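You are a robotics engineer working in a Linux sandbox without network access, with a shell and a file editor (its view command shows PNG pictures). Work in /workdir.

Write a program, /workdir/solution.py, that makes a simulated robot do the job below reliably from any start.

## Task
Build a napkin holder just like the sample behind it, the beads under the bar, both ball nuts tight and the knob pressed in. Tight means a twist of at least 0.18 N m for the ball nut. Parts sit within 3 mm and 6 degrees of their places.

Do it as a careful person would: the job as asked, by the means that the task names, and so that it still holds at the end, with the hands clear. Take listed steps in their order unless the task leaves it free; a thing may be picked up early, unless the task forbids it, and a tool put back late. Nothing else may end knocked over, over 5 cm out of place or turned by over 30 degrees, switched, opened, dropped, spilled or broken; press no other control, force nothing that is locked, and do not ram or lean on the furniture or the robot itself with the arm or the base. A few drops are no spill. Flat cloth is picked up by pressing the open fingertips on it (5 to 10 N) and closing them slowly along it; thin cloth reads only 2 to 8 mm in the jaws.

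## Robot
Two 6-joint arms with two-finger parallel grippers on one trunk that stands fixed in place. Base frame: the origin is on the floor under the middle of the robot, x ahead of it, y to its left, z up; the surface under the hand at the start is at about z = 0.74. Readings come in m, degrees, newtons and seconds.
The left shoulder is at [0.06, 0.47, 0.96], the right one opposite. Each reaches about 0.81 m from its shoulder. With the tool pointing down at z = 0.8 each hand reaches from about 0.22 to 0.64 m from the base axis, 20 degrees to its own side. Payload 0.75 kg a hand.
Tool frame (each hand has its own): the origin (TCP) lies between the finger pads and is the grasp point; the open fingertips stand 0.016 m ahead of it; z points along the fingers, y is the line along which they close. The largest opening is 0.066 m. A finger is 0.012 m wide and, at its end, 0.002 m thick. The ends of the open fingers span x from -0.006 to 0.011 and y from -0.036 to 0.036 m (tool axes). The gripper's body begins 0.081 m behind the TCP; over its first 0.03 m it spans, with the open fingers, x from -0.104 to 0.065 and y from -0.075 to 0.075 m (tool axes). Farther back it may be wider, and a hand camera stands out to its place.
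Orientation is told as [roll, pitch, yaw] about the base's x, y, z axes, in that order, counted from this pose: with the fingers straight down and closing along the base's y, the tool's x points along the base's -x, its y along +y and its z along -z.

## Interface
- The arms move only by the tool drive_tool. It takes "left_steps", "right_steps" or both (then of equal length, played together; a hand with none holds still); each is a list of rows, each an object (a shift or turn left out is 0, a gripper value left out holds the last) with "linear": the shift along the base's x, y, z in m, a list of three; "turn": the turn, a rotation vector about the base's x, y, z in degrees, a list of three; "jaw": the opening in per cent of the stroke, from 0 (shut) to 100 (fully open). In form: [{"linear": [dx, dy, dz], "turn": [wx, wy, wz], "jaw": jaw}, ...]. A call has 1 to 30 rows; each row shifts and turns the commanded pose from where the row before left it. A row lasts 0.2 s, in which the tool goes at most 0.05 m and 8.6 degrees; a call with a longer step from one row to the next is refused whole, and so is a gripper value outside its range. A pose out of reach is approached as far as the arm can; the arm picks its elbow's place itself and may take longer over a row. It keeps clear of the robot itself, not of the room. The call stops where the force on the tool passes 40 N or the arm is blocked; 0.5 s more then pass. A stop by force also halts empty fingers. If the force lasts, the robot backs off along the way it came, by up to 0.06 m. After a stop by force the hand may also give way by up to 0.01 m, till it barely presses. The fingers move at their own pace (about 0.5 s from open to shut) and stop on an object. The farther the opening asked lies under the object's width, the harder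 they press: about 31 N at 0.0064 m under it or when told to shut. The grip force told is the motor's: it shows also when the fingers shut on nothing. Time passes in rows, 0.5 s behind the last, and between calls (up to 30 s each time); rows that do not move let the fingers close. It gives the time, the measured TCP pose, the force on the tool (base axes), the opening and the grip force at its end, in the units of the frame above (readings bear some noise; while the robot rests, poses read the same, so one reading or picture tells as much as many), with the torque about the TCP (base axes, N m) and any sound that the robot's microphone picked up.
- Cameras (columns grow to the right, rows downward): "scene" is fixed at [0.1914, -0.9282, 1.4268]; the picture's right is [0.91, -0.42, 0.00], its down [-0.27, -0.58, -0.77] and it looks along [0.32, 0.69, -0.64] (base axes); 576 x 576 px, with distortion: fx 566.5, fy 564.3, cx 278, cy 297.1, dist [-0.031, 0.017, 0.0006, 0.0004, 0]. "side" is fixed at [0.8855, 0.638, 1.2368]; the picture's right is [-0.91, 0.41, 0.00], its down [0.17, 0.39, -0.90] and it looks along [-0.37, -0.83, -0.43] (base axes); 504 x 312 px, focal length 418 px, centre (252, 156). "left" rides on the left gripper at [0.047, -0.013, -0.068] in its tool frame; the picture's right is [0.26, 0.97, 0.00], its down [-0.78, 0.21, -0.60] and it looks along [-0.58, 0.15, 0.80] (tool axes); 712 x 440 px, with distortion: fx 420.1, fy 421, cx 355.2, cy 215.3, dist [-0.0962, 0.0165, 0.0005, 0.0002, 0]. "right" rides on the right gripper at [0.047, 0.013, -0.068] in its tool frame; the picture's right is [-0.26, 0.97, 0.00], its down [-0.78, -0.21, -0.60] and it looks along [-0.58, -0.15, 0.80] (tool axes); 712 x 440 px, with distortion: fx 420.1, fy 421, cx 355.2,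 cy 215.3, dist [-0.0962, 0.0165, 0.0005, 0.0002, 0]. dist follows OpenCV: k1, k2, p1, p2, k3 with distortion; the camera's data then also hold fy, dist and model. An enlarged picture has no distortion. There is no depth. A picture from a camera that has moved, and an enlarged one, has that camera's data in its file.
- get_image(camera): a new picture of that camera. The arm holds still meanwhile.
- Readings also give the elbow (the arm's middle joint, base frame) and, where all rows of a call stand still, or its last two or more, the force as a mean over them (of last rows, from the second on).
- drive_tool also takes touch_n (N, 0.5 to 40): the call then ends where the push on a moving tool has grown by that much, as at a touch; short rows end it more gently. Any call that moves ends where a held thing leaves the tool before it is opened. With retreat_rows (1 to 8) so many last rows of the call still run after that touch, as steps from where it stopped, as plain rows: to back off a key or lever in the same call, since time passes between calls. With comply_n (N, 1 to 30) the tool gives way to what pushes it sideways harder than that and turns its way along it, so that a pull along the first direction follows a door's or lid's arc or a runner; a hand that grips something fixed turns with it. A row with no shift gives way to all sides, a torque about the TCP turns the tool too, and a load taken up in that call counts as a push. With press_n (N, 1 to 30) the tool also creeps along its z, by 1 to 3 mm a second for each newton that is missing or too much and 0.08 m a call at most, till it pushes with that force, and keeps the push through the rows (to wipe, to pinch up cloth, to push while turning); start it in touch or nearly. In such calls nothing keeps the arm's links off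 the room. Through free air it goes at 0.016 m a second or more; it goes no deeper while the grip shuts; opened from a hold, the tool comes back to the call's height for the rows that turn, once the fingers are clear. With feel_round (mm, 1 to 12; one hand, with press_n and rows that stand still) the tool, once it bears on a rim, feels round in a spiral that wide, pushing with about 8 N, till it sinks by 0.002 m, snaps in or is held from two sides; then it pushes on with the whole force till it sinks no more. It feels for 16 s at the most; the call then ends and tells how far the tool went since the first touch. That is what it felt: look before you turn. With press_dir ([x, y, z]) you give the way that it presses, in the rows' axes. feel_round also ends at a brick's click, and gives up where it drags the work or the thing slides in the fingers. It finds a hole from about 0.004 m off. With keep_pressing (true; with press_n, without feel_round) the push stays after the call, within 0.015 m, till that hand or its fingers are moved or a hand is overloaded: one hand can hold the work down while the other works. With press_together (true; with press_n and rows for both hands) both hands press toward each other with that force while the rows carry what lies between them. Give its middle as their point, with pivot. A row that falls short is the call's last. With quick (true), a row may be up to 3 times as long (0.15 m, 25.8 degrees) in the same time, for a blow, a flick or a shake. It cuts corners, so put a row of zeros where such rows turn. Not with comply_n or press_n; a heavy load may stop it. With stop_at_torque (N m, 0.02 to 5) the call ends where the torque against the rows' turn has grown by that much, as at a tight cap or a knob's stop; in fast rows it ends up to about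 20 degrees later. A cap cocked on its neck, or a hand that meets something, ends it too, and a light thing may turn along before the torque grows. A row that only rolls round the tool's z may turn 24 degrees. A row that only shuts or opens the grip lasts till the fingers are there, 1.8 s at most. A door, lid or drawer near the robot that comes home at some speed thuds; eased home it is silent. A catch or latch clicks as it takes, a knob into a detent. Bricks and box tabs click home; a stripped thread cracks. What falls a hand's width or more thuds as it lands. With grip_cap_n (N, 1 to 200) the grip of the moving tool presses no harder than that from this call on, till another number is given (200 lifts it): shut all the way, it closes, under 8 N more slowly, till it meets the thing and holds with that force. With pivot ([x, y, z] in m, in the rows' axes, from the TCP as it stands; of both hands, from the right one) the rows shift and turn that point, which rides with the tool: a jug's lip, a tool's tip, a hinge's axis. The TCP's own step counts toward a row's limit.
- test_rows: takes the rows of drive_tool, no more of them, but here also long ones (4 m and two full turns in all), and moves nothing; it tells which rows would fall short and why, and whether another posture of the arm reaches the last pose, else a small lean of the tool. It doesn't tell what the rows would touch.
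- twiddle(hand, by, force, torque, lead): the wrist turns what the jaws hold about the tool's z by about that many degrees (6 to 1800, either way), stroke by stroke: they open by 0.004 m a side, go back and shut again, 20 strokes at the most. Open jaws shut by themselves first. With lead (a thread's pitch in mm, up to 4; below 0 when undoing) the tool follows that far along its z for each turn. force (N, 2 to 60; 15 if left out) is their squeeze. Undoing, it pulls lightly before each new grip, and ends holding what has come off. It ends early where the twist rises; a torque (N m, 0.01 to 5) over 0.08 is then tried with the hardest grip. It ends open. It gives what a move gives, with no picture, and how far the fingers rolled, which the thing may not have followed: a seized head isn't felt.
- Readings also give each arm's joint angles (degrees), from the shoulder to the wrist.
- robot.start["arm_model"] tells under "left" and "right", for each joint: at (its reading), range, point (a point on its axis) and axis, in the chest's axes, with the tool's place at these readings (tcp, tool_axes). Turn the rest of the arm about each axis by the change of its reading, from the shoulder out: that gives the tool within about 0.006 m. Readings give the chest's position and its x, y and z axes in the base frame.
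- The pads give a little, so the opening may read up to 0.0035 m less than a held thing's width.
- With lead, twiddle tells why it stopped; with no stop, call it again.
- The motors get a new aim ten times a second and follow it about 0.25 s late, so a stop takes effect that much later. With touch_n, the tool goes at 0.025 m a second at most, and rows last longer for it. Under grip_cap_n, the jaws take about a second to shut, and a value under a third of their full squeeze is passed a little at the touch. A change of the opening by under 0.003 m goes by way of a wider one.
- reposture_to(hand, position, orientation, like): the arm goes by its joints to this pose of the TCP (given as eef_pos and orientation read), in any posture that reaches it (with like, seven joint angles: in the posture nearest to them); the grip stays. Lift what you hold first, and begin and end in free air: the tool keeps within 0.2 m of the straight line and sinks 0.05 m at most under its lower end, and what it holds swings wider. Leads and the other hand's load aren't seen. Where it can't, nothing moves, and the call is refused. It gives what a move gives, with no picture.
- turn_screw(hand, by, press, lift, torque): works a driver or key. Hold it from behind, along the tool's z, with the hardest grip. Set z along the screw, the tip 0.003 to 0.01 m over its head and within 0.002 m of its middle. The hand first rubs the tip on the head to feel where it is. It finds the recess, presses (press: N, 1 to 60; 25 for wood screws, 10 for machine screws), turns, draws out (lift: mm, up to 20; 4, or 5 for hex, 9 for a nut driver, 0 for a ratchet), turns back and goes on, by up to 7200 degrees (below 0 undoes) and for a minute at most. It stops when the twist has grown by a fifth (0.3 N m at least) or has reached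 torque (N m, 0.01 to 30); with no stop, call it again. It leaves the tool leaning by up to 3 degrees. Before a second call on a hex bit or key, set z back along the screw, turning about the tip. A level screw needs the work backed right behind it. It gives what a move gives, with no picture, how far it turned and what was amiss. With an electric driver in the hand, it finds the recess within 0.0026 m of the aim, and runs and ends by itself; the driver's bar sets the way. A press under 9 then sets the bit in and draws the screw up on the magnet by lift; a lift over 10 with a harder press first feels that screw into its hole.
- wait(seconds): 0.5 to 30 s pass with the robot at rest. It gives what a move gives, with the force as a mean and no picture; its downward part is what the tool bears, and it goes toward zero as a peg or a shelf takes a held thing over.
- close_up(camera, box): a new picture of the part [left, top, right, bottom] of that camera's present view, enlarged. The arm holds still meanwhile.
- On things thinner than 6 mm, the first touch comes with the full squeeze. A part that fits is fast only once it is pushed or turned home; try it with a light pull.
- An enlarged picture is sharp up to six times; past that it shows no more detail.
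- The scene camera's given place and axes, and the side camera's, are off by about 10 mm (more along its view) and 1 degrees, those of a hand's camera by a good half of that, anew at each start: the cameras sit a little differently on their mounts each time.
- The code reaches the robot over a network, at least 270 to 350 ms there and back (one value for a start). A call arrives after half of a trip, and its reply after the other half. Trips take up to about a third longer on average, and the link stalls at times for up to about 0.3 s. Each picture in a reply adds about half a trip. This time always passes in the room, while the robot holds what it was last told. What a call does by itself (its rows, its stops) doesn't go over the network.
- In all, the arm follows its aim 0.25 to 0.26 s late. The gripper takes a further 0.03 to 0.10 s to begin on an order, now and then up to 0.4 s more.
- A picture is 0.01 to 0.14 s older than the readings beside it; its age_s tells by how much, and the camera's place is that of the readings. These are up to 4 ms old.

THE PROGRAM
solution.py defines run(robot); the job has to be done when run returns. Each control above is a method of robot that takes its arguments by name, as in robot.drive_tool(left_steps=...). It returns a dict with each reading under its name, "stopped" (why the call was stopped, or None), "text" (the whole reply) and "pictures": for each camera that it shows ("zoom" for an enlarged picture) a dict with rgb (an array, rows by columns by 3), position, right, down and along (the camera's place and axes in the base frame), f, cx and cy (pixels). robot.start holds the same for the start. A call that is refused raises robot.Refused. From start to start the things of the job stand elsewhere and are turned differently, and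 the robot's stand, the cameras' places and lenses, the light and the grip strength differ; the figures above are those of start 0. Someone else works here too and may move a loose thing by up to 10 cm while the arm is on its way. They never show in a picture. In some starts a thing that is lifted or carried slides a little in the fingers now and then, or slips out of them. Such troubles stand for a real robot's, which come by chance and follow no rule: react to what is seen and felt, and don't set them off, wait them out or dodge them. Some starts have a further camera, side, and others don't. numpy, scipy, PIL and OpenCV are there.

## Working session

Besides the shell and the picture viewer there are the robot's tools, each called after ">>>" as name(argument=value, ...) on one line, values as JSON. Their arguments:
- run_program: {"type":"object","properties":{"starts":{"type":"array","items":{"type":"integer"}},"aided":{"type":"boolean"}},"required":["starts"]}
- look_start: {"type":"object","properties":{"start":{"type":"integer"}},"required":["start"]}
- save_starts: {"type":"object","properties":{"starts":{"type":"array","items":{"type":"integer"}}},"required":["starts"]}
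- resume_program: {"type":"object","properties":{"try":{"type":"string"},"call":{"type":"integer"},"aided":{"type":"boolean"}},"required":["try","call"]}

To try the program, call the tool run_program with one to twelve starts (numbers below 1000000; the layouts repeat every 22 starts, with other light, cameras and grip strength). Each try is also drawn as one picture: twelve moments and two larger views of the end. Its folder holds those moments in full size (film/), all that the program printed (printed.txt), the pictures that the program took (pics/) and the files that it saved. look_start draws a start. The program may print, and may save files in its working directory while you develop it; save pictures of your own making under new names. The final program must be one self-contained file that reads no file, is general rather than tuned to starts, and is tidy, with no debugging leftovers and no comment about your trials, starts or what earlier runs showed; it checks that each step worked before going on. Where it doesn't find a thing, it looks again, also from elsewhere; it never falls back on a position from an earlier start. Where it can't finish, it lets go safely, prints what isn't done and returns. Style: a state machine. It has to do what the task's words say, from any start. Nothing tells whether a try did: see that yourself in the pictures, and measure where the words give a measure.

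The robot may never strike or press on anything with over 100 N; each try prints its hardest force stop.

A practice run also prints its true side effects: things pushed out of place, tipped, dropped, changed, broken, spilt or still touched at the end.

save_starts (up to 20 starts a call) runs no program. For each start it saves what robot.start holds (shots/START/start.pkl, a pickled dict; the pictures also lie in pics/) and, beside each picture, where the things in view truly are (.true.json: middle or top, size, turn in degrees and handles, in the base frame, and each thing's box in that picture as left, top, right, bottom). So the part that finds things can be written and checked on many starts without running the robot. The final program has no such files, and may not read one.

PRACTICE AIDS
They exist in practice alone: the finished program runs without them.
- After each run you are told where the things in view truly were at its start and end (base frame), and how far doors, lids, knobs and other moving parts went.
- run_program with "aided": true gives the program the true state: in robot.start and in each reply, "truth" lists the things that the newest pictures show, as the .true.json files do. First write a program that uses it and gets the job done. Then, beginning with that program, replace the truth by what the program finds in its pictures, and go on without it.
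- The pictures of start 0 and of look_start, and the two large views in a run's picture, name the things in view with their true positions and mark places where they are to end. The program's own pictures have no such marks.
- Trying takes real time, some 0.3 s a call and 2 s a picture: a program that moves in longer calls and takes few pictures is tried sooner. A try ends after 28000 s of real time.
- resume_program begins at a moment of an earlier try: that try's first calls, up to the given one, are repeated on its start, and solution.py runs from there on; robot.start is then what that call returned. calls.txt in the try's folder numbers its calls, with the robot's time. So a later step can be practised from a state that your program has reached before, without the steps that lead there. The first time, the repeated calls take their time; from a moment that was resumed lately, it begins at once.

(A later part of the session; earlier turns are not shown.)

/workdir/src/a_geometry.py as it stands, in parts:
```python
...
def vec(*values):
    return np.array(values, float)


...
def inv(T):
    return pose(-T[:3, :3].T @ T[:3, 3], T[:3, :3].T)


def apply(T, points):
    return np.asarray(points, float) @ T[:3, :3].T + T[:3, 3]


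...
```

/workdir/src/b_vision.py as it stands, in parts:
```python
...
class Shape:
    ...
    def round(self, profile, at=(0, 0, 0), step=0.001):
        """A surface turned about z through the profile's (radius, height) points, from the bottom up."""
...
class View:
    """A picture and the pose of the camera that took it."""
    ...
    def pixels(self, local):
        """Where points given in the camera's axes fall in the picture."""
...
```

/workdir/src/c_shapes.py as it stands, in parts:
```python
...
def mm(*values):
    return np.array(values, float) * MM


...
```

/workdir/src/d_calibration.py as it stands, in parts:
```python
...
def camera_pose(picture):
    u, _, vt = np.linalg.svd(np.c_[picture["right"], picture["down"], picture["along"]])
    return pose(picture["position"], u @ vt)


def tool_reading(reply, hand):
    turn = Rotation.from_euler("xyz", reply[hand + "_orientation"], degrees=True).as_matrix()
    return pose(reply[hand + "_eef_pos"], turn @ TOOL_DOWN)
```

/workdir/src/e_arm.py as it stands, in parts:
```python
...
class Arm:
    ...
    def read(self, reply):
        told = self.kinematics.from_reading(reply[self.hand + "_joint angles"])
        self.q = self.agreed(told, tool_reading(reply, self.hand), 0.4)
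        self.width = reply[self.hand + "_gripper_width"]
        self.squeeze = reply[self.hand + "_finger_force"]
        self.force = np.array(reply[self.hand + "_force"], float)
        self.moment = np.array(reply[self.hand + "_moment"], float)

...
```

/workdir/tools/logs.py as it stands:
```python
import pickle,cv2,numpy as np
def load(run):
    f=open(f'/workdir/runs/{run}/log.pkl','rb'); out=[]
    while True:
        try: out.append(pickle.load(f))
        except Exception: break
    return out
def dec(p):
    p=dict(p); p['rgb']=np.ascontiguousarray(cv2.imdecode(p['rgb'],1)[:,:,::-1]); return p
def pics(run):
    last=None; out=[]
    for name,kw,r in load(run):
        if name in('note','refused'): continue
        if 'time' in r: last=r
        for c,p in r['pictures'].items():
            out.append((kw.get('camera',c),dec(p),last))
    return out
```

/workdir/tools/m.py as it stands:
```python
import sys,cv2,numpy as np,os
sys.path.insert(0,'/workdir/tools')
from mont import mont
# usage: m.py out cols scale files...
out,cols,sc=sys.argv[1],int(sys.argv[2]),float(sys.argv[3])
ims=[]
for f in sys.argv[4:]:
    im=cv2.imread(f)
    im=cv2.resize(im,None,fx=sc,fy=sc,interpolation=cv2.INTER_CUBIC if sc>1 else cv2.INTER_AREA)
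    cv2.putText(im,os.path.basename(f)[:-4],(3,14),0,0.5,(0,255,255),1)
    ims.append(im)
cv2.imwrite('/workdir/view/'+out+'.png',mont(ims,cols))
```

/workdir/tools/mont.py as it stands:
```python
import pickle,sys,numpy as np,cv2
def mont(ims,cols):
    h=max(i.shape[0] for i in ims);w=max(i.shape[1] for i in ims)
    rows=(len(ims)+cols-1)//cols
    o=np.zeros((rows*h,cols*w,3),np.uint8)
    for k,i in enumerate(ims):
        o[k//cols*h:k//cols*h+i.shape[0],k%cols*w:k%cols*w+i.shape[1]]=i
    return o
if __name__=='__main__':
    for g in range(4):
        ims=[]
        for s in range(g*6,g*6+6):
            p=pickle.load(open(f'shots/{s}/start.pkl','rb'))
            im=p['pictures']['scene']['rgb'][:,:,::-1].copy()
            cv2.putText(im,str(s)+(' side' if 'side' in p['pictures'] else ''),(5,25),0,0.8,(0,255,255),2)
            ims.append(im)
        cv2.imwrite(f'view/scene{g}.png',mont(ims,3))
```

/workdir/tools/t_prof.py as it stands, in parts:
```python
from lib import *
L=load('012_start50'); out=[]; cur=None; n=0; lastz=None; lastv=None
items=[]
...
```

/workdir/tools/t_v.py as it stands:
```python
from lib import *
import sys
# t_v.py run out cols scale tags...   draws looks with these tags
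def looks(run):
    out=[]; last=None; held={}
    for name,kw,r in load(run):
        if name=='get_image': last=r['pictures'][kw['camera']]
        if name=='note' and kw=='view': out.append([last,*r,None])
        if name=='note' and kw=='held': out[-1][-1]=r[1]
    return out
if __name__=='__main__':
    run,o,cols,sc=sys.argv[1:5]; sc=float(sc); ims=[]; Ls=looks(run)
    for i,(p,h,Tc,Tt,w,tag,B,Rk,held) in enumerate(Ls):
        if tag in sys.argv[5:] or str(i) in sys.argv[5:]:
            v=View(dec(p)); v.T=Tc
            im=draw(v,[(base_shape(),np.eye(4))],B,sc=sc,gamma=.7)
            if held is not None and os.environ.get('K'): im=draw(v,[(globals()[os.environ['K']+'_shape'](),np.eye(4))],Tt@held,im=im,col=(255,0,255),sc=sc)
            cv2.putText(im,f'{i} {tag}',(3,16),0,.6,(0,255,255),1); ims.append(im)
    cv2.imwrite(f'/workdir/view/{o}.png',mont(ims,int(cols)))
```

>>> run_program(starts=[0,1,2,3,4,5,6,7,8,9,10], aided=true)

```text
start 0: the program ran to its end; ended at 77 s after 40 calls; force stops 0; side effects: none; picture: runs/013_start0/film.png
truly, at the start (base frame, m): holder base middle [0.503, -0.184, 0.796], turned 0.0 degrees; teal bead middle [0.406, 0.175, 0.762], turned -89.0 degrees; teal bead middle [0.407, 0.119, 0.762], turned -89.0 degrees; teal weight bar middle [0.623, -0.475, 0.762], turned -13.0 degrees; name plate middle [0.623, 0.095, 0.774], turned -89.0 degrees; dark spindle middle [0.551, 0.178, 0.786], turned -89.0 degrees; dark spindle middle [0.554, 0.01, 0.786], turned -89.0 degrees; dark spindle middle [0.482, 0.12, 0.786], turned -89.0 degrees; dark spindle middle [0.483, 0.064, 0.786], turned -89.0 degrees; pale spindle middle [0.552, 0.122, 0.786], turned -89.0 degrees; pale spindle middle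 [0.553, 0.066, 0.786], turned -89.0 degrees; pale spindle middle [0.481, 0.176, 0.786], turned -89.0 degrees; pale spindle middle [0.484, 0.008, 0.786], turned -89.0 degrees; top rail middle [0.32, -0.289, 0.746], turned 76.0 degrees; top rail middle [0.451, -0.606, 0.76], turned -104.0 degrees; brass collar middle [0.392, -0.061, 0.744], turned 93.0 degrees
truly, at the end (base frame, m): holder base middle [0.503, -0.184, 0.796], turned 0.0 degrees; teal bead middle [0.406, 0.175, 0.762], turned -89.0 degrees; teal bead middle [0.407, 0.119, 0.762], turned -89.0 degrees; teal weight bar middle [0.623, -0.475, 0.762], turned -13.0 degrees; name plate middle [0.623, 0.095, 0.774], turned -89.0 degrees; dark spindle middle [0.551, 0.178, 0.786], turned -89.0 degrees; dark spindle middle [0.554, 0.01, 0.786], turned -89.0 degrees; dark spindle middle [0.482, 0.12, 0.786], turned -89.0 degrees; dark spindle middle [0.483, 0.064, 0.786], turned -89.0 degrees; pale spindle middle [0.552, 0.122, 0.786], turned -89.0 degrees; pale spindle middle [0.553, 0.066, 0.786], turned -89.0 degrees; pale spindle middle [0.481, 0.176, 0.786], turned -89.0 degrees; pale spindle middle [0.484, 0.008, 0.786], turned -89.0 degrees; top rail middle [0.32, -0.289, 0.746], turned 76.0 degrees; top rail middle [0.451, -0.606, 0.76], turned -104.0 degrees; brass collar middle [0.392, -0.061, 0.744], turned 93.0 degrees

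start 1: the program ran to its end; ended at 77 s after 40 calls; force stops 0; side effects: none; picture: runs/013_start1/film.png
truly, at the start (base frame, m): holder base middle [0.372, -0.15, 0.796], turned -72.0 degrees; teal bead middle [0.295, 0.243, 0.762], turned -144.0 degrees; teal bead middle [0.278, 0.209, 0.762], turned -94.0 degrees; teal weight bar middle [0.515, -0.44, 0.762], turned -94.0 degrees; name plate middle [0.49, 0.167, 0.774], turned -94.0 degrees; dark spindle middle [0.426, 0.255, 0.786], turned -94.0 degrees; dark spindle middle [0.415, 0.088, 0.786], turned -94.0 degrees; dark spindle middle [0.353, 0.204, 0.786], turned -94.0 degrees; dark spindle middle [0.349, 0.148, 0.786], turned -94.0 degrees; pale spindle middle [0.422, 0.199, 0.786], turned -94.0 degrees; pale spindle middle [0.419, 0.143, 0.786], turned -94.0 degrees; pale spindle middle [0.356, 0.26, 0.786], turned -94.0 degrees; pale spindle middle [0.345, 0.092, 0.786], turned -94.0 degrees; top rail middle [0.6, -0.4, 0.746], turned -89.0 degrees; top rail middle [0.379, -0.448, 0.762], turned 81.0 degrees; brass collar middle [0.475, 0.28, 0.76], turned -176.0 degrees
truly, at the end (base frame, m): holder base middle [0.372, -0.15, 0.796], turned -72.0 degrees; teal bead middle [0.295, 0.243, 0.762], turned -144.0 degrees; teal bead middle [0.278, 0.209, 0.762], turned -94.0 degrees; teal weight bar middle [0.515, -0.44, 0.762], turned -94.0 degrees; name plate middle [0.49, 0.167, 0.774], turned -94.0 degrees; dark spindle middle [0.426, 0.255, 0.786], turned -94.0 degrees; dark spindle middle [0.415, 0.088, 0.786], turned -94.0 degrees; dark spindle middle [0.353, 0.204, 0.786], turned -94.0 degrees; dark spindle middle [0.349, 0.148, 0.786], turned -94.0 degrees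; pale spindle middle [0.422, 0.199, 0.786], turned -94.0 degrees; pale spindle middle [0.419, 0.143, 0.786], turned -94.0 degrees; pale spindle middle [0.356, 0.26, 0.786], turned -94.0 degrees; pale spindle middle [0.345, 0.092, 0.786], turned -94.0 degrees; top rail middle [0.6, -0.4, 0.746], turned -89.0 degrees; top rail middle [0.379, -0.448, 0.762], turned 81.0 degrees; brass collar middle [0.475, 0.28, 0.76], turned -176.0 degrees

start 2: the program ran to its end; ended at 79 s after 40 calls; force stops 0; side effects: none; picture: runs/013_start2/film.png
truly, at the start (base frame, m): holder base middle [0.468, -0.145, 0.796], turned 71.0 degrees; teal bead middle [0.371, 0.196, 0.762], turned -86.0 degrees; teal bead middle [0.392, 0.13, 0.762], turned -69.0 degrees; teal weight bar middle [0.635, -0.401, 0.762], turned 29.0 degrees; name plate middle [0.59, 0.126, 0.774], turned -86.0 degrees; dark spindle middle [0.515, 0.206, 0.786], turned -86.0 degrees; dark spindle middle [0.526, 0.038, 0.786], turned -86.0 degrees; dark spindle middle [0.449, 0.145, 0.786], turned -86.0 degrees; dark spindle middle [0.453, 0.089, 0.786], turned -86.0 degrees; pale spindle middle [0.519, 0.15, 0.786], turned -86.0 degrees; pale spindle middle [0.522, 0.094, 0.786], turned -86.0 degrees; pale spindle middle [0.445, 0.201, 0.786], turned -86.0 degrees; pale spindle middle [0.456, 0.034, 0.786], turned -86.0 degrees; top rail middle [0.375, -0.605, 0.746], turned -163.0 degrees; top rail middle [0.457, -0.404, 0.762], turned -89.0 degrees; brass collar middle [0.607, 0.008, 0.76], turned 141.0 degrees
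truly, at the end (base frame, m): holder base middle [0.468, -0.145, 0.796], turned 71.0 degrees; teal bead middle [0.371, 0.196, 0.762], turned -86.0 degrees; teal bead middle [0.392, 0.13, 0.762], turned -69.0 degrees; teal weight bar middle [0.635, -0.401, 0.762], turned 29.0 degrees; name plate middle [0.59, 0.126, 0.774], turned -86.0 degrees; dark spindle middle [0.515, 0.206, 0.786], turned -86.0 degrees; dark spindle middle [0.526, 0.038, 0.786], turned -86.0 degrees; dark spindle middle [0.449, 0.145, 0.786], turned -86.0 degrees; dark spindle middle [0.453, 0.089, 0.786], turned -86.0 degrees; pale spindle middle [0.519, 0.15, 0.786], turned -86.0 degrees; pale spindle middle [0.522, 0.094, 0.786], turned -86.0 degrees; pale spindle middle [0.445, 0.201, 0.786], turned -86.0 degrees; pale spindle middle [0.456, 0.034, 0.786], turned -86.0 degrees; top rail middle [0.375, -0.605, 0.746], turned -163.0 degrees; top rail middle [0.457, -0.404, 0.762], turned -89.0 degrees; brass collar middle [0.607, 0.008, 0.76], turned 141.0 degrees

start 3: the program ran to its end; ended at 79 s after 40 calls; force stops 0; side effects: none; picture: runs/013_start3/film.png
truly, at the start (base frame, m): holder base middle [0.495, -0.128, 0.796], turned 0.0 degrees; teal bead middle [0.425, 0.211, 0.762], turned 100.0 degrees; teal bead middle [0.411, 0.139, 0.762], turned -91.0 degrees; teal weight bar middle [0.584, -0.45, 0.762], turned -98.0 degrees; name plate middle [0.625, 0.106, 0.774], turned -91.0 degrees; dark spindle middle [0.557, 0.192, 0.786], turned -91.0 degrees; dark spindle middle [0.553, 0.024, 0.786], turned -91.0 degrees; dark spindle middle [0.486, 0.137, 0.786], turned -91.0 degrees; dark spindle middle [0.484, 0.081, 0.786], turned -91.0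 degrees; pale spindle middle [0.555, 0.136, 0.786], turned -91.0 degrees; pale spindle middle [0.554, 0.08, 0.786], turned -91.0 degrees; pale spindle middle [0.487, 0.193, 0.786], turned -91.0 degrees; pale spindle middle [0.483, 0.025, 0.786], turned -91.0 degrees; top rail middle [0.431, -0.357, 0.762], turned 82.0 degrees; top rail middle [0.325, -0.382, 0.746], turned 82.0 degrees; brass collar middle [0.552, -0.016, 0.748], turned -180.0 degrees
truly, at the end (base frame, m): holder base middle [0.495, -0.128, 0.796], turned 0.0 degrees; teal bead middle [0.425, 0.211, 0.762], turned 100.0 degrees; teal bead middle [0.411, 0.139, 0.762], turned -91.0 degrees; teal weight bar middle [0.584, -0.45, 0.762], turned -98.0 degrees; name plate middle [0.625, 0.106, 0.774], turned -91.0 degrees; dark spindle middle [0.557, 0.192, 0.786], turned -91.0 degrees; dark spindle middle [0.553, 0.024, 0.786], turned -91.0 degrees; dark spindle middle [0.486, 0.137, 0.786], turned -91.0 degrees; dark spindle middle [0.484, 0.081, 0.786], turned -91.0 degrees; pale spindle middle [0.555, 0.136, 0.786], turned -91.0 degrees; pale spindle middle [0.554, 0.08, 0.786], turned -91.0 degrees; pale spindle middle [0.487, 0.193, 0.786], turned -91.0 degrees; pale spindle middle [0.483, 0.025, 0.786], turned -91.0 degrees; top rail middle [0.431, -0.357, 0.762], turned 82.0 degrees; top rail middle [0.325, -0.382, 0.746], turned 82.0 degrees; brass collar middle [0.552, -0.016, 0.748], turned -180.0 degrees

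start 4: the program ran to its end; ended at 79 s after 40 calls; force stops 0; side effects: none; picture: runs/013_start4/film.png
truly, at the start (base frame, m): holder base middle [0.402, -0.208, 0.796], turned -70.0 degrees; teal bead middle [0.341, 0.209, 0.762], turned 22.0 degrees; teal bead middle [0.34, 0.133, 0.762], turned -90.0 degrees; teal weight bar middle [0.572, -0.477, 0.762], turned -92.0 degrees; name plate middle [0.555, 0.105, 0.774], turned -90.0 degrees; dark spindle middle [0.485, 0.189, 0.786], turned -90.0 degrees; dark spindle middle [0.485, 0.021, 0.786], turned -90.0 degrees; dark spindle middle [0.415, 0.133, 0.786], turned -90.0 degrees; dark spindle middle [0.415, 0.077, 0.786], turned -90.0 degrees; pale spindle middle [0.485, 0.133, 0.786], turned -90.0 degrees; pale spindle middle [0.485, 0.077, 0.786], turned -90.0 degrees; pale spindle middle [0.415, 0.189, 0.786], turned -90.0 degrees; pale spindle middle [0.415, 0.021, 0.786], turned -90.0 degrees; top rail middle [0.465, -0.423, 0.762], turned 120.0 degrees; top rail middle [0.349, -0.636, 0.746], turned -31.0 degrees; brass collar middle [0.255, 0.191, 0.748], turned 43.0 degrees
truly, at the end (base frame, m): holder base middle [0.402, -0.208, 0.796], turned -70.0 degrees; teal bead middle [0.341, 0.209, 0.762], turned 22.0 degrees; teal bead middle [0.34, 0.133, 0.762], turned -90.0 degrees; teal weight bar middle [0.572, -0.477, 0.762], turned -92.0 degrees; name plate middle [0.555, 0.105, 0.774], turned -90.0 degrees; dark spindle middle [0.485, 0.189, 0.786], turned -90.0 degrees; dark spindle middle [0.485, 0.021, 0.786], turned -90.0 degrees; dark spindle middle [0.415, 0.133, 0.786], turned -90.0 degrees; dark spindle middle [0.415, 0.077, 0.786], turned -90.0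 degrees; pale spindle middle [0.485, 0.133, 0.786], turned -90.0 degrees; pale spindle middle [0.485, 0.077, 0.786], turned -90.0 degrees; pale spindle middle [0.415, 0.189, 0.786], turned -90.0 degrees; pale spindle middle [0.415, 0.021, 0.786], turned -90.0 degrees; top rail middle [0.465, -0.423, 0.762], turned 120.0 degrees; top rail middle [0.349, -0.636, 0.746], turned -31.0 degrees; brass collar middle [0.255, 0.191, 0.748], turned 43.0 degrees

start 5: the program ran to its end; ended at 78 s after 40 calls; force stops 0; side effects: none; picture: runs/013_start5/film.png
truly, at the start (base frame, m): holder base middle [0.5, -0.107, 0.796], turned -74.0 degrees; teal bead middle [0.365, 0.233, 0.762], turned -85.0 degrees; teal bead middle [0.37, 0.177, 0.762], turned -85.0 degrees; teal weight bar middle [0.675, -0.38, 0.746], turned 89.0 degrees; name plate middle [0.587, 0.169, 0.774], turned -85.0 degrees; dark spindle middle [0.509, 0.246, 0.786], turned -85.0 degrees; dark spindle middle [0.524, 0.079, 0.786], turned -85.0 degrees; dark spindle middle [0.445, 0.184, 0.786], turned -85.0 degrees; dark spindle middle [0.45, 0.128, 0.786], turned -85.0 degrees; pale spindle middle [0.514, 0.191, 0.786], turned -85.0 degrees; pale spindle middle [0.519, 0.135, 0.786], turned -85.0 degrees; pale spindle middle [0.44, 0.24, 0.786], turned -85.0 degrees; pale spindle middle [0.455, 0.073, 0.786], turned -85.0 degrees; top rail middle [0.512, -0.323, 0.762], turned 174.0 degrees; top rail middle [0.475, -0.53, 0.746], turned 5.0 degrees; brass collar middle [0.363, -0.149, 0.744], turned 115.0 degrees
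truly, at the end (base frame, m): holder base middle [0.5, -0.107, 0.796], turned -74.0 degrees; teal bead middle [0.365, 0.233, 0.762], turned -85.0 degrees; teal bead middle [0.37, 0.177, 0.762], turned -85.0 degrees; teal weight bar middle [0.675, -0.38, 0.746], turned 89.0 degrees; name plate middle [0.587, 0.169, 0.774], turned -85.0 degrees; dark spindle middle [0.509, 0.246, 0.786], turned -85.0 degrees; dark spindle middle [0.524, 0.079, 0.786], turned -85.0 degrees; dark spindle middle [0.445, 0.184, 0.786], turned -85.0 degrees; dark spindle middle [0.45, 0.128, 0.786], turned -85.0 degrees; pale spindle middle [0.514, 0.191, 0.786], turned -85.0 degrees; pale spindle middle [0.519, 0.135, 0.786], turned -85.0 degrees; pale spindle middle [0.44, 0.24, 0.786], turned -85.0 degrees; pale spindle middle [0.455, 0.073, 0.786], turned -85.0 degrees; top rail middle [0.512, -0.323, 0.762], turned 174.0 degrees; top rail middle [0.475, -0.53, 0.746], turned 5.0 degrees; brass collar middle [0.363, -0.149, 0.744], turned 115.0 degrees

start 6: the program ran to its end; ended at 77 s after 40 calls; force stops 0; side effects: none; picture: runs/013_start6/film.png
truly, at the start (base frame, m): holder base middle [0.406, -0.067, 0.796], turned 84.0 degrees; teal bead middle [0.288, 0.305, 0.762], turned -123.0 degrees; teal bead middle [0.306, 0.263, 0.762], turned -90.0 degrees; teal weight bar middle [0.476, -0.313, 0.762], turned -89.0 degrees; name plate middle [0.521, 0.235, 0.774], turned -90.0 degrees; dark spindle middle [0.451, 0.319, 0.786], turned -90.0 degrees; dark spindle middle [0.451, 0.151, 0.786], turned -90.0 degrees; dark spindle middle [0.381, 0.263, 0.786], turned -90.0 degrees; dark spindle middle [0.381, 0.207, 0.786], turned -90.0 degrees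; pale spindle middle [0.451, 0.263, 0.786], turned -90.0 degrees; pale spindle middle [0.451, 0.207, 0.786], turned -90.0 degrees; pale spindle middle [0.381, 0.319, 0.786], turned -90.0 degrees; pale spindle middle [0.381, 0.151, 0.786], turned -90.0 degrees; top rail middle [0.561, -0.342, 0.755], turned -55.0 degrees; top rail middle [0.349, -0.385, 0.762], turned 74.0 degrees; brass collar middle [0.29, -0.006, 0.744], turned -122.0 degrees
truly, at the end (base frame, m): holder base middle [0.406, -0.067, 0.796], turned 84.0 degrees; teal bead middle [0.288, 0.305, 0.762], turned -123.0 degrees; teal bead middle [0.306, 0.263, 0.762], turned -90.0 degrees; teal weight bar middle [0.476, -0.313, 0.762], turned -89.0 degrees; name plate middle [0.521, 0.235, 0.774], turned -90.0 degrees; dark spindle middle [0.451, 0.319, 0.786], turned -90.0 degrees; dark spindle middle [0.451, 0.151, 0.786], turned -90.0 degrees; dark spindle middle [0.381, 0.263, 0.786], turned -90.0 degrees; dark spindle middle [0.381, 0.207, 0.786], turned -90.0 degrees; pale spindle middle [0.451, 0.263, 0.786], turned -90.0 degrees; pale spindle middle [0.451, 0.207, 0.786], turned -90.0 degrees; pale spindle middle [0.381, 0.319, 0.786], turned -90.0 degrees; pale spindle middle [0.381, 0.151, 0.786], turned -90.0 degrees; top rail middle [0.561, -0.342, 0.755], turned -55.0 degrees; top rail middle [0.349, -0.385, 0.762], turned 74.0 degrees; brass collar middle [0.29, -0.006, 0.744], turned -122.0 degrees

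start 7: the program ran to its end; ended at 81 s after 40 calls; force stops 0; side effects: none; picture: runs/013_start7/film.png
truly, at the start (base frame, m): holder base middle [0.39, -0.135, 0.796], turned -156.0 degrees; teal bead middle [0.351, 0.183, 0.762], turned -76.0 degrees; teal bead middle [0.344, 0.148, 0.762], turned -87.0 degrees; teal weight bar middle [0.581, -0.421, 0.762], turned -98.0 degrees; name plate middle [0.561, 0.13, 0.774], turned -87.0 degrees; dark spindle middle [0.486, 0.211, 0.786], turned -87.0 degrees; dark spindle middle [0.495, 0.043, 0.786], turned -87.0 degrees; dark spindle middle [0.419, 0.151, 0.786], turned -87.0 degrees; dark spindle middle [0.422, 0.095, 0.786], turned -87.0 degrees; pale spindle middle [0.489, 0.155, 0.786], turned -87.0 degrees; pale spindle middle [0.492, 0.099, 0.786], turned -87.0 degrees; pale spindle middle [0.417, 0.207, 0.786], turned -87.0 degrees; pale spindle middle [0.425, 0.039, 0.786], turned -87.0 degrees; top rail middle [0.639, -0.497, 0.746], turned 80.0 degrees; top rail middle [0.413, -0.551, 0.746], turned -11.0 degrees; brass collar middle [0.305, 0.085, 0.76], turned 96.0 degrees
truly, at the end (base frame, m): holder base middle [0.39, -0.135, 0.796], turned -156.0 degrees; teal bead middle [0.351, 0.183, 0.762], turned -76.0 degrees; teal bead middle [0.344, 0.148, 0.762], turned -87.0 degrees; teal weight bar middle [0.581, -0.421, 0.762], turned -98.0 degrees; name plate middle [0.561, 0.13, 0.774], turned -87.0 degrees; dark spindle middle [0.486, 0.211, 0.786], turned -87.0 degrees; dark spindle middle [0.495, 0.043, 0.786], turned -87.0 degrees; dark spindle middle [0.419, 0.151, 0.786], turned -87.0 degrees; dark spindle middle [0.422, 0.095, 0.786], turned -87.0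 degrees; pale spindle middle [0.489, 0.155, 0.786], turned -87.0 degrees; pale spindle middle [0.492, 0.099, 0.786], turned -87.0 degrees; pale spindle middle [0.417, 0.207, 0.786], turned -87.0 degrees; pale spindle middle [0.425, 0.039, 0.786], turned -87.0 degrees; top rail middle [0.639, -0.497, 0.746], turned 80.0 degrees; top rail middle [0.413, -0.551, 0.746], turned -11.0 degrees; brass collar middle [0.305, 0.085, 0.76], turned 96.0 degrees

start 8: the program ran to its end; ended at 78 s after 40 calls; force stops 0; side effects: none; picture: runs/013_start8/film.png
truly, at the start (base frame, m): holder base middle [0.554, 0.019, 0.796], turned -89.0 degrees; teal bead middle [0.43, 0.345, 0.762], turned -86.0 degrees; teal bead middle [0.439, 0.275, 0.762], turned 15.0 degrees; teal weight bar middle [0.637, -0.254, 0.762], turned -78.0 degrees; name plate middle [0.65, 0.277, 0.774], turned -86.0 degrees; dark spindle middle [0.574, 0.356, 0.786], turned -86.0 degrees; dark spindle middle [0.586, 0.188, 0.786], turned -86.0 degrees; dark spindle middle [0.508, 0.295, 0.786], turned -86.0 degrees; dark spindle middle [0.512, 0.239, 0.786], turned -86.0 degrees; pale spindle middle [0.578, 0.3, 0.786], turned -86.0 degrees; pale spindle middle [0.582, 0.244, 0.786], turned -86.0 degrees; pale spindle middle [0.504, 0.351, 0.786], turned -86.0 degrees; pale spindle middle [0.517, 0.183, 0.786], turned -86.0 degrees; top rail middle [0.711, -0.242, 0.746], turned 88.0 degrees; top rail middle [0.539, -0.275, 0.762], turned 7.0 degrees; brass collar middle [0.699, 0.371, 0.744], turned 21.0 degrees
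truly, at the end (base frame, m): holder base middle [0.554, 0.019, 0.796], turned -89.0 degrees; teal bead middle [0.43, 0.345, 0.762], turned -86.0 degrees; teal bead middle [0.439, 0.275, 0.762], turned 15.0 degrees; teal weight bar middle [0.637, -0.254, 0.762], turned -78.0 degrees; name plate middle [0.65, 0.277, 0.774], turned -86.0 degrees; dark spindle middle [0.574, 0.356, 0.786], turned -86.0 degrees; dark spindle middle [0.586, 0.188, 0.786], turned -86.0 degrees; dark spindle middle [0.508, 0.295, 0.786], turned -86.0 degrees; dark spindle middle [0.512, 0.239, 0.786], turned -86.0 degrees; pale spindle middle [0.578, 0.3, 0.786], turned -86.0 degrees; pale spindle middle [0.582, 0.244, 0.786], turned -86.0 degrees; pale spindle middle [0.504, 0.351, 0.786], turned -86.0 degrees; pale spindle middle [0.517, 0.183, 0.786], turned -86.0 degrees; top rail middle [0.711, -0.242, 0.746], turned 88.0 degrees; top rail middle [0.539, -0.275, 0.762], turned 7.0 degrees; brass collar middle [0.699, 0.371, 0.744], turned 21.0 degrees

start 9: the program ran to its end; ended at 80 s after 40 calls; force stops 0; side effects: none; picture: runs/013_start9/film.png
truly, at the start (base frame, m): holder base middle [0.545, -0.062, 0.796], turned 175.0 degrees; teal bead middle [0.37, 0.256, 0.762], turned -92.0 degrees; teal bead middle [0.368, 0.2, 0.762], turned -92.0 degrees; teal weight bar middle [0.618, -0.401, 0.762], turned 100.0 degrees; name plate middle [0.581, 0.163, 0.774], turned -92.0 degrees; dark spindle middle [0.515, 0.25, 0.786], turned -92.0 degrees; dark spindle middle [0.508, 0.082, 0.786], turned -92.0 degrees; dark spindle middle [0.443, 0.197, 0.786], turned -92.0 degrees; dark spindle middle [0.44, 0.141, 0.786], turned -92.0 degrees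; pale spindle middle [0.513, 0.194, 0.786], turned -92.0 degrees; pale spindle middle [0.51, 0.138, 0.786], turned -92.0 degrees; pale spindle middle [0.445, 0.253, 0.786], turned -92.0 degrees; pale spindle middle [0.438, 0.085, 0.786], turned -92.0 degrees; top rail middle [0.538, -0.513, 0.762], turned 109.0 degrees; top rail middle [0.541, -0.25, 0.758], turned -87.0 degrees; brass collar middle [0.331, 0.002, 0.744], turned 162.0 degrees
truly, at the end (base frame, m): holder base middle [0.545, -0.062, 0.796], turned 175.0 degrees; teal bead middle [0.37, 0.256, 0.762], turned -92.0 degrees; teal bead middle [0.368, 0.2, 0.762], turned -92.0 degrees; teal weight bar middle [0.618, -0.401, 0.762], turned 100.0 degrees; name plate middle [0.581, 0.163, 0.774], turned -92.0 degrees; dark spindle middle [0.515, 0.25, 0.786], turned -92.0 degrees; dark spindle middle [0.508, 0.082, 0.786], turned -92.0 degrees; dark spindle middle [0.443, 0.197, 0.786], turned -92.0 degrees; dark spindle middle [0.44, 0.141, 0.786], turned -92.0 degrees; pale spindle middle [0.513, 0.194, 0.786], turned -92.0 degrees; pale spindle middle [0.51, 0.138, 0.786], turned -92.0 degrees; pale spindle middle [0.445, 0.253, 0.786], turned -92.0 degrees; pale spindle middle [0.438, 0.085, 0.786], turned -92.0 degrees; top rail middle [0.538, -0.513, 0.762], turned 109.0 degrees; top rail middle [0.541, -0.25, 0.758], turned -87.0 degrees; brass collar middle [0.331, 0.002, 0.744], turned 162.0 degrees

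start 10: the program ran to its end; ended at 80 s after 40 calls; force stops 0; side effects: none; picture: runs/013_start10/film.png
truly, at the start (base frame, m): holder base middle [0.401, -0.228, 0.796], turned -163.0 degrees; teal bead middle [0.331, 0.127, 0.762], turned 76.0 degrees; teal bead middle [0.321, 0.066, 0.762], turned -89.0 degrees; teal weight bar middle [0.652, -0.523, 0.759], turned 29.0 degrees; name plate middle [0.536, 0.041, 0.774], turned -89.0 degrees; dark spindle middle [0.465, 0.124, 0.786], turned -89.0 degrees; dark spindle middle [0.467, -0.044, 0.786], turned -89.0 degrees; dark spindle middle [0.396, 0.067, 0.786], turned -89.0 degrees; dark spindle middle [0.396, 0.011, 0.786], turned -89.0 degrees; pale spindle middle [0.466, 0.068, 0.786], turned -89.0 degrees; pale spindle middle [0.466, 0.012, 0.786], turned -89.0 degrees; pale spindle middle [0.395, 0.123, 0.786], turned -89.0 degrees; pale spindle middle [0.397, -0.045, 0.786], turned -89.0 degrees; top rail middle [0.524, -0.527, 0.762], turned -96.0 degrees; top rail middle [0.469, -0.479, 0.762], turned 70.0 degrees; brass collar middle [0.265, 0.118, 0.744], turned -97.0 degrees
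truly, at the end (base frame, m): holder base middle [0.401, -0.228, 0.796], turned -163.0 degrees; teal bead middle [0.331, 0.127, 0.762], turned 76.0 degrees; teal bead middle [0.321, 0.066, 0.762], turned -89.0 degrees; teal weight bar middle [0.652, -0.523, 0.759], turned 29.0 degrees; name plate middle [0.536, 0.041, 0.774], turned -89.0 degrees; dark spindle middle [0.465, 0.124, 0.786], turned -89.0 degrees; dark spindle middle [0.467, -0.044, 0.786], turned -89.0 degrees; dark spindle middle [0.396, 0.067, 0.786], turned -89.0 degrees; dark spindle middle [0.396, 0.011, 0.786], turned -89.0 degrees; pale spindle middle [0.466, 0.068, 0.786], turned -89.0 degrees; pale spindle middle [0.466, 0.012, 0.786], turned -89.0 degrees; pale spindle middle [0.395, 0.123, 0.786], turned -89.0 degrees; pale spindle middle [0.397, -0.045, 0.786], turned -89.0 degrees; top rail middle [0.524, -0.527, 0.762], turned -96.0 degrees; top rail middle [0.469, -0.479, 0.762], turned 70.0 degrees; brass collar middle [0.265, 0.118, 0.744], turned -97.0 degrees
```

```bash
cd /workdir; ls runs/013_start5/pics | head -50 | tr '\n' ' '
python3 tools/m.py p 3 0.8 $(ls runs/013_start5/pics/*right.png | tail -9) $(ls runs/013_start3/pics/*left.png | tail -9 | head -6)
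```

```text
000_left.json 000_left.png 000_right.json 000_right.png 000_scene.json 000_scene.png 000_side.json 000_side.png 004_right.json 004_right.png 006_right.json 006_right.png 009_right.json 009_right.png 011_right.json 011_right.png 014_right.json 014_right.png 016_right.json 016_right.png 019_right.json 019_right.png 021_right.json 021_right.png 024_right.json 024_right.png 028_left.json 028_left.png 030_left.json 030_left.png 033_left.json 033_left.png 035_left.json 035_left.png 038_left.json 038_left.png 040_left.json 040_left.png 043_left.json 043_left.png 045_left.json 045_left.png 048_left.json 048_left.png 050_scene.json 050_scene.png 
```

View /workdir/view/p.png

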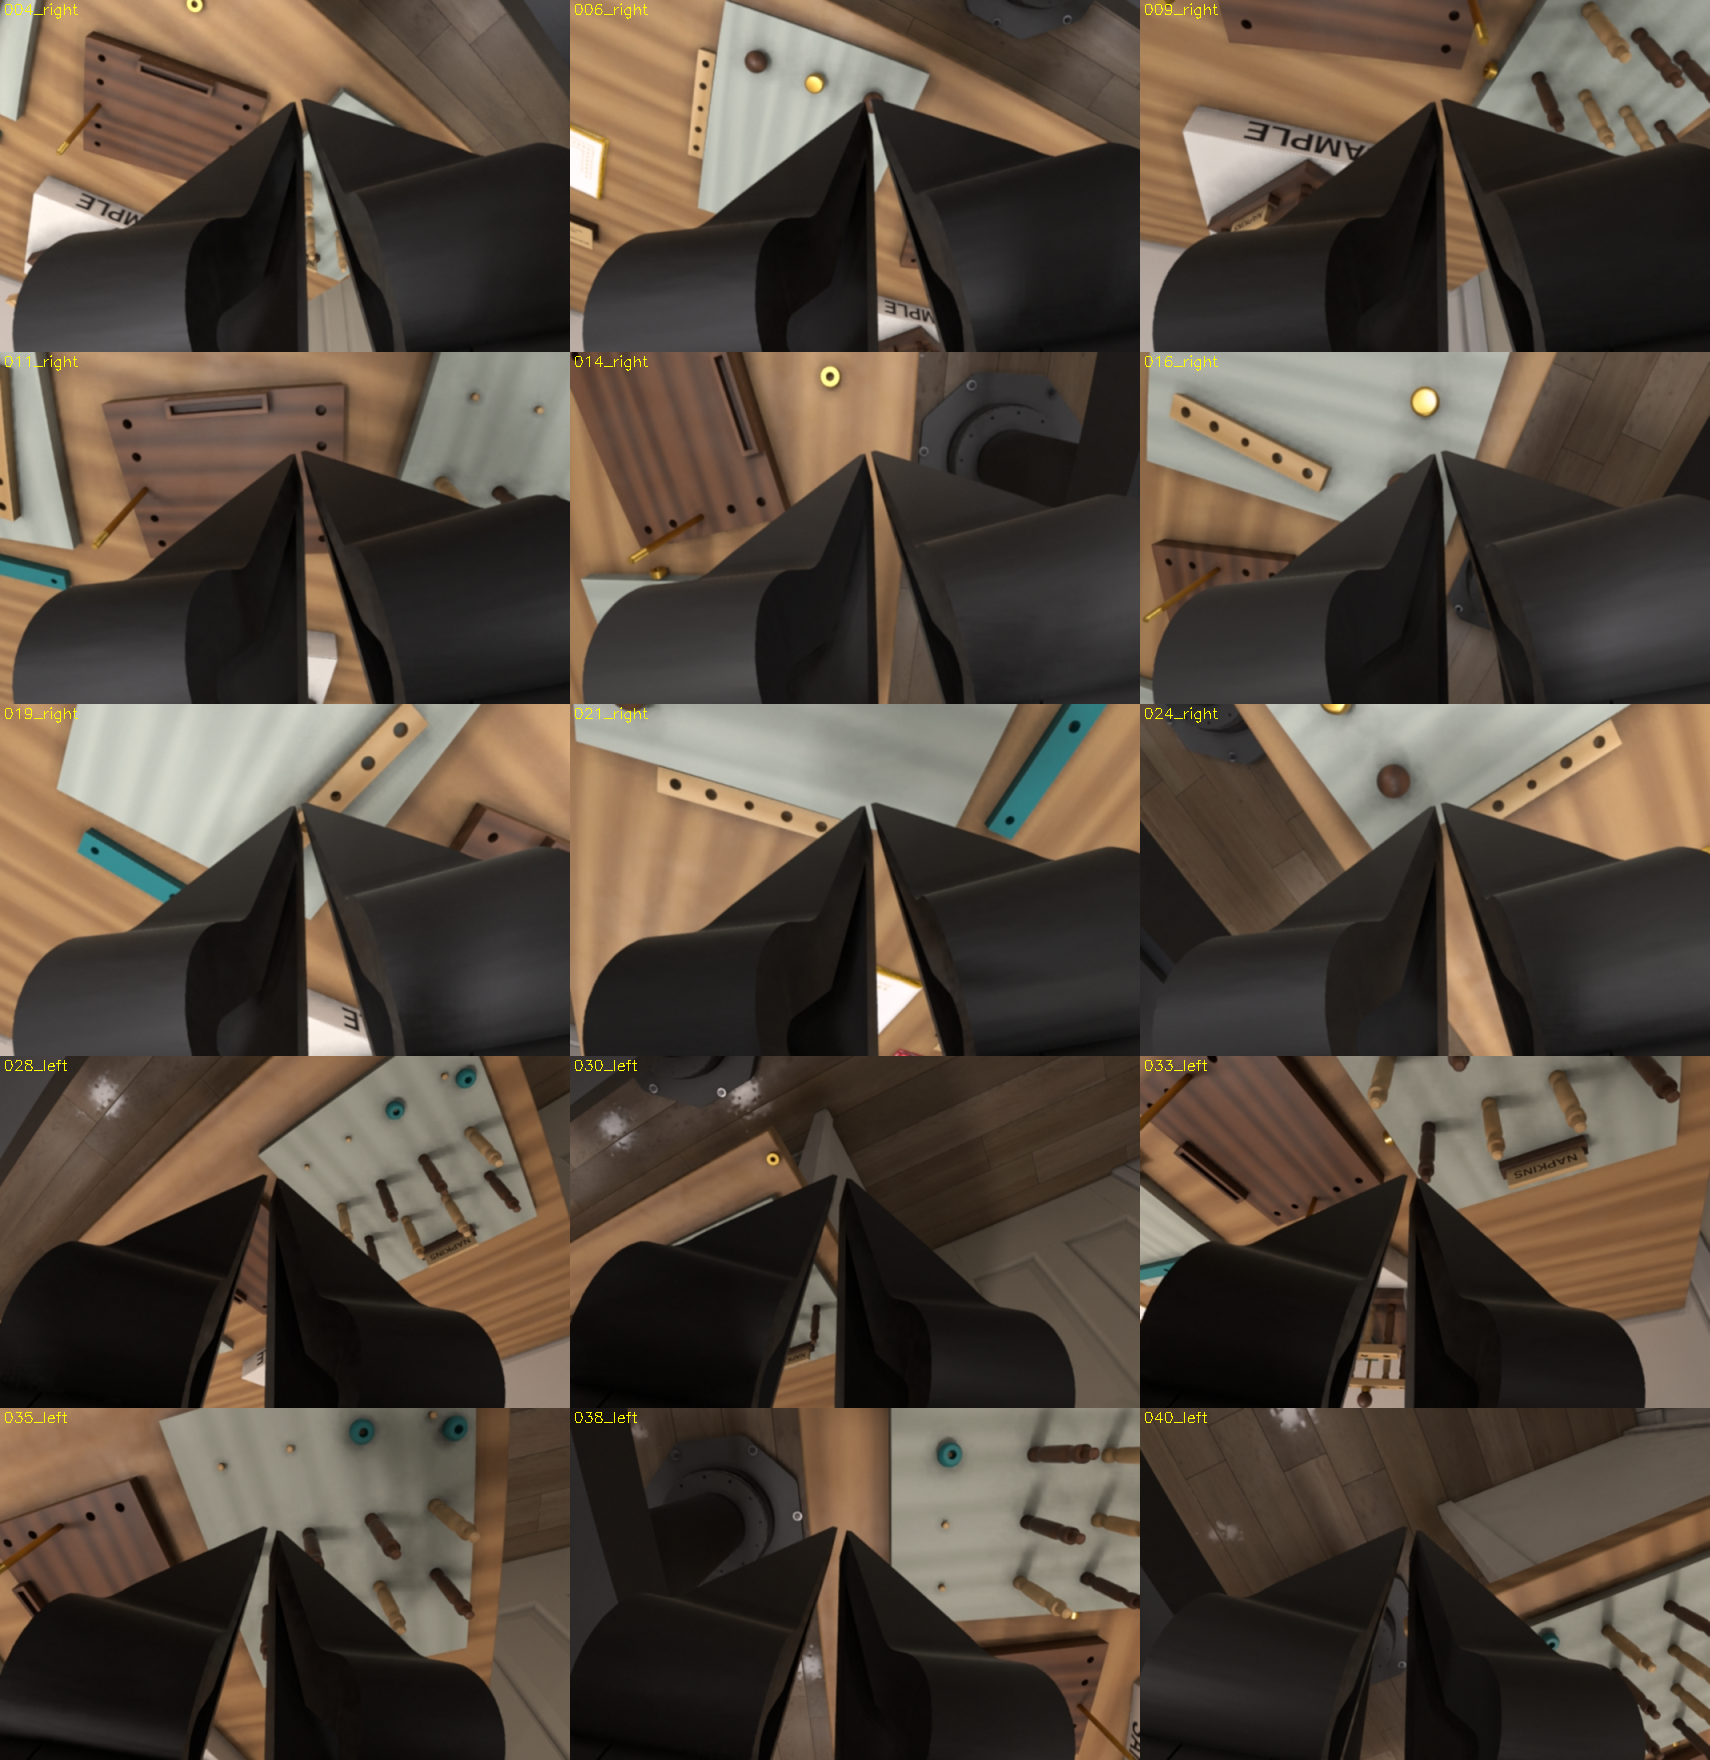

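```bash
cd /workdir/tools; cat > t_mask.py <<'E'
from lib import *
from t_v import looks
import sys
def solids(width):
    out=[]
    for k in(-1,1):
        out+=[(s+vec(0,width/2,0))*vec(1,k,1) for s in FS]
    return out
FS=[mm((8.1,0,16),(-1.9,0,16),(8.1,1.6,16),(-1.9,1.6,16),(17.5,4.4,-30),(-18,4.4,-30),(17.5,21.5,-30),(-18,21.5,-30)),
    mm((17.5,4.4,-30),(-18,4.4,-30),(17.5,24,-28),(-18,24,-28),(24,12,-34),(26,12,-60),(26,36,-60),(24,33,-34),(-24,5,-60),(-24,36,-60))]
ims=[]
items=[(dec(p),h,w) for run in('012_start50',) for (p,h,Tc,Tt,w,tag,B,Rk,held) in looks(run) if tag in('prepick','lifted','')]
items=[items[i] for i in(0,9,10,14,16,-2)]+[(p,c,r[c+'_gripper_width']) for c,p,r in pics('013_start5')[4:5]]
st=load('012_start50')[0][2]
for p,h,w in items:
    mount=inv(tool_reading(st,h))@camera_pose(st['pictures'][h]); v=View(p); v.T=mount
    im=(255*(v.rgb[:,:,::-1]/255.)**.5).astype(np.uint8).copy()
    for P in solids(w):
        P=np.array([a+(b-a)*t for a in P for b in P for t in(0,.25,.5)]); Lc=apply(inv(mount),P); Lc=Lc[Lc[:,2]>.008]
        cv2.polylines(im,[cv2.convexHull(np.clip(v.pixels(Lc),-3000,3000).astype(np.int32))],1,(0,255,0))
    cv2.putText(im,'%s %.1f'%(h,w*1e3),(5,20),0,.6,(0,255,255),1); ims.append(cv2.resize(im,None,fx=.8,fy=.8))
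cv2.imwrite('/workdir/view/p.png',mont(ims,3))
E
python3 t_mask.py
```

```text
(no output)
```

View /workdir/view/p.png

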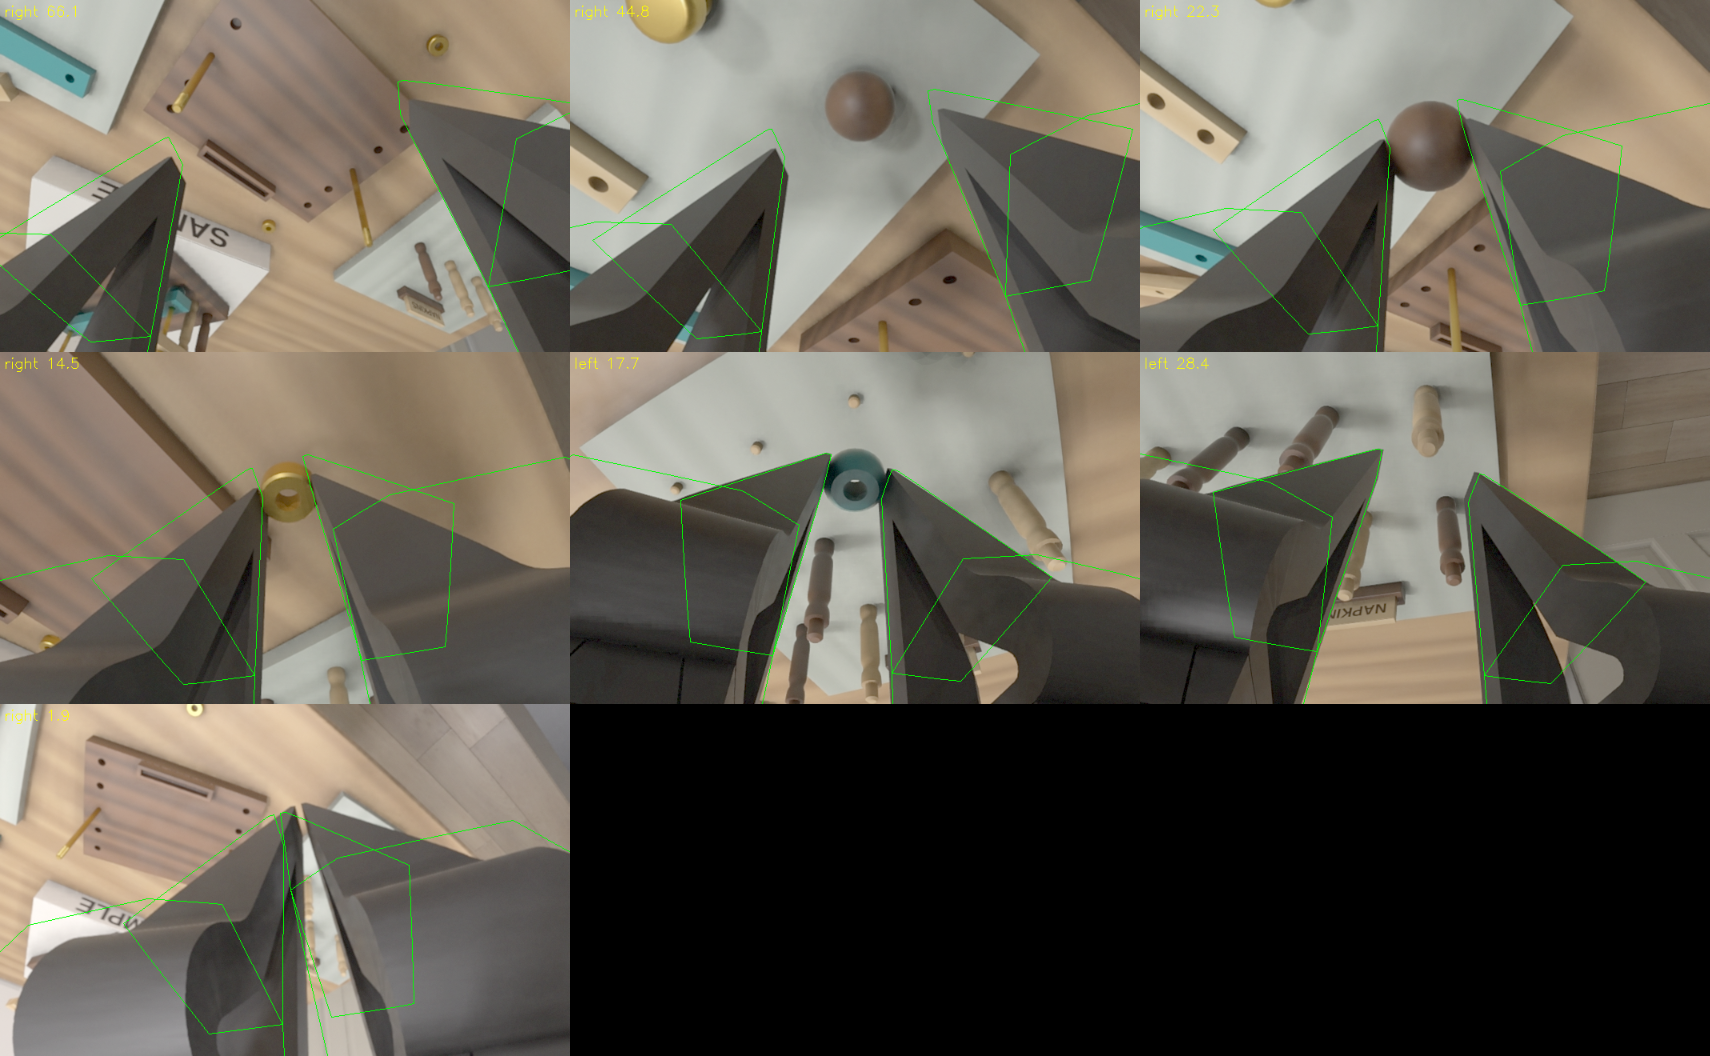

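```bash
cd /workdir; python3 tools/m.py p 4 0.7 runs/013_start{0,1,2,3,4,5,6,7,8,9,10}/pics/050_scene.png; python3 - <<'E'
import pickle,numpy as np
for s in list(range(24)):
    p=pickle.load(open(f'/workdir/shots/{s}/start.pkl','rb'))['pictures']
    print(s,np.round(p['scene']['position'],2),round(p['scene']['f']),p['scene']['rgb'].shape[:2],p['left']['rgb'].shape[:2],round(p['left']['f']),end=' | ' if s%2==0 else '\n')
E
```

```text
0 [ 0.19 -0.93  1.43] 566 (576, 576) (440, 712) 420 | 1 [ 0.6  -0.43  1.75] 497 (576, 576) (440, 712) 420
2 [ 0.57 -0.58  1.79] 524 (576, 576) (440, 712) 420 | 3 [0.88 0.29 2.11] 723 (576, 576) (440, 712) 420
4 [ 0.32 -0.33  1.87] 492 (576, 576) (440, 712) 420 | 5 [ 0.44 -0.1   1.82] 504 (576, 576) (440, 712) 420
6 [0.72 0.01 1.78] 587 (576, 576) (440, 712) 420 | 7 [ 0.29 -0.25  2.19] 698 (576, 576) (440, 712) 420
8 [ 0.74 -0.29  1.74] 578 (576, 576) (440, 712) 420 | 9 [ 0.81 -0.36  1.79] 529 (576, 576) (440, 712) 420
10 [ 0.49 -0.31  1.81] 525 (576, 576) (440, 712) 420 | 11 [ 0.75 -0.2   1.79] 484 (576, 576) (440, 712) 420
12 [ 0.57 -0.39  2.16] 719 (576, 576) (440, 712) 420 | 13 [0.25 0.01 1.77] 568 (576, 576) (440, 712) 420
14 [ 0.31 -0.3   2.17] 661 (576, 576) (440, 712) 420 | 15 [0.83 0.07 2.11] 764 (576, 576) (440, 712) 420
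16 [ 0.72 -0.5   1.79] 533 (576, 576) (440, 712) 420 | 17 [ 0.57 -0.31  1.8 ] 505 (576, 576) (440, 712) 420
18 [ 0.76 -0.34  1.77] 473 (576, 576) (440, 712) 420 | 19 [ 0.55 -0.13  1.84] 494 (576, 576) (440, 712) 420
20 [ 0.46 -0.58  2.16] 748 (576, 576) (440, 712) 420 | 21 [ 0.66 -0.23  1.84] 544 (576, 576) (440, 712) 420
22 [ 0.32 -0.33  1.83] 535 (576, 576) (440, 712) 420 | 23 [ 0.83 -0.31  2.11] 726 (576, 576) (440, 712) 420[ WARN:0@0.081] global loadsave.cpp:275 findDecoder imread_('runs/013_start7/pics/050_scene.png'): can't open/read file: check file path/integrity
Traceback (most recent call last):
  File "/workdir/tools/m.py", line 9, in <module>
    im=cv2.resize(im,None,fx=sc,fy=sc,interpolation=cv2.INTER_CUBIC if sc>1 else cv2.INTER_AREA)
cv2.error: OpenCV(4.12.0) /io/opencv/modules/imgproc/src/resize.cpp:4208: error: (-215:Assertion failed) !ssize.empty() in function 'resize'
```

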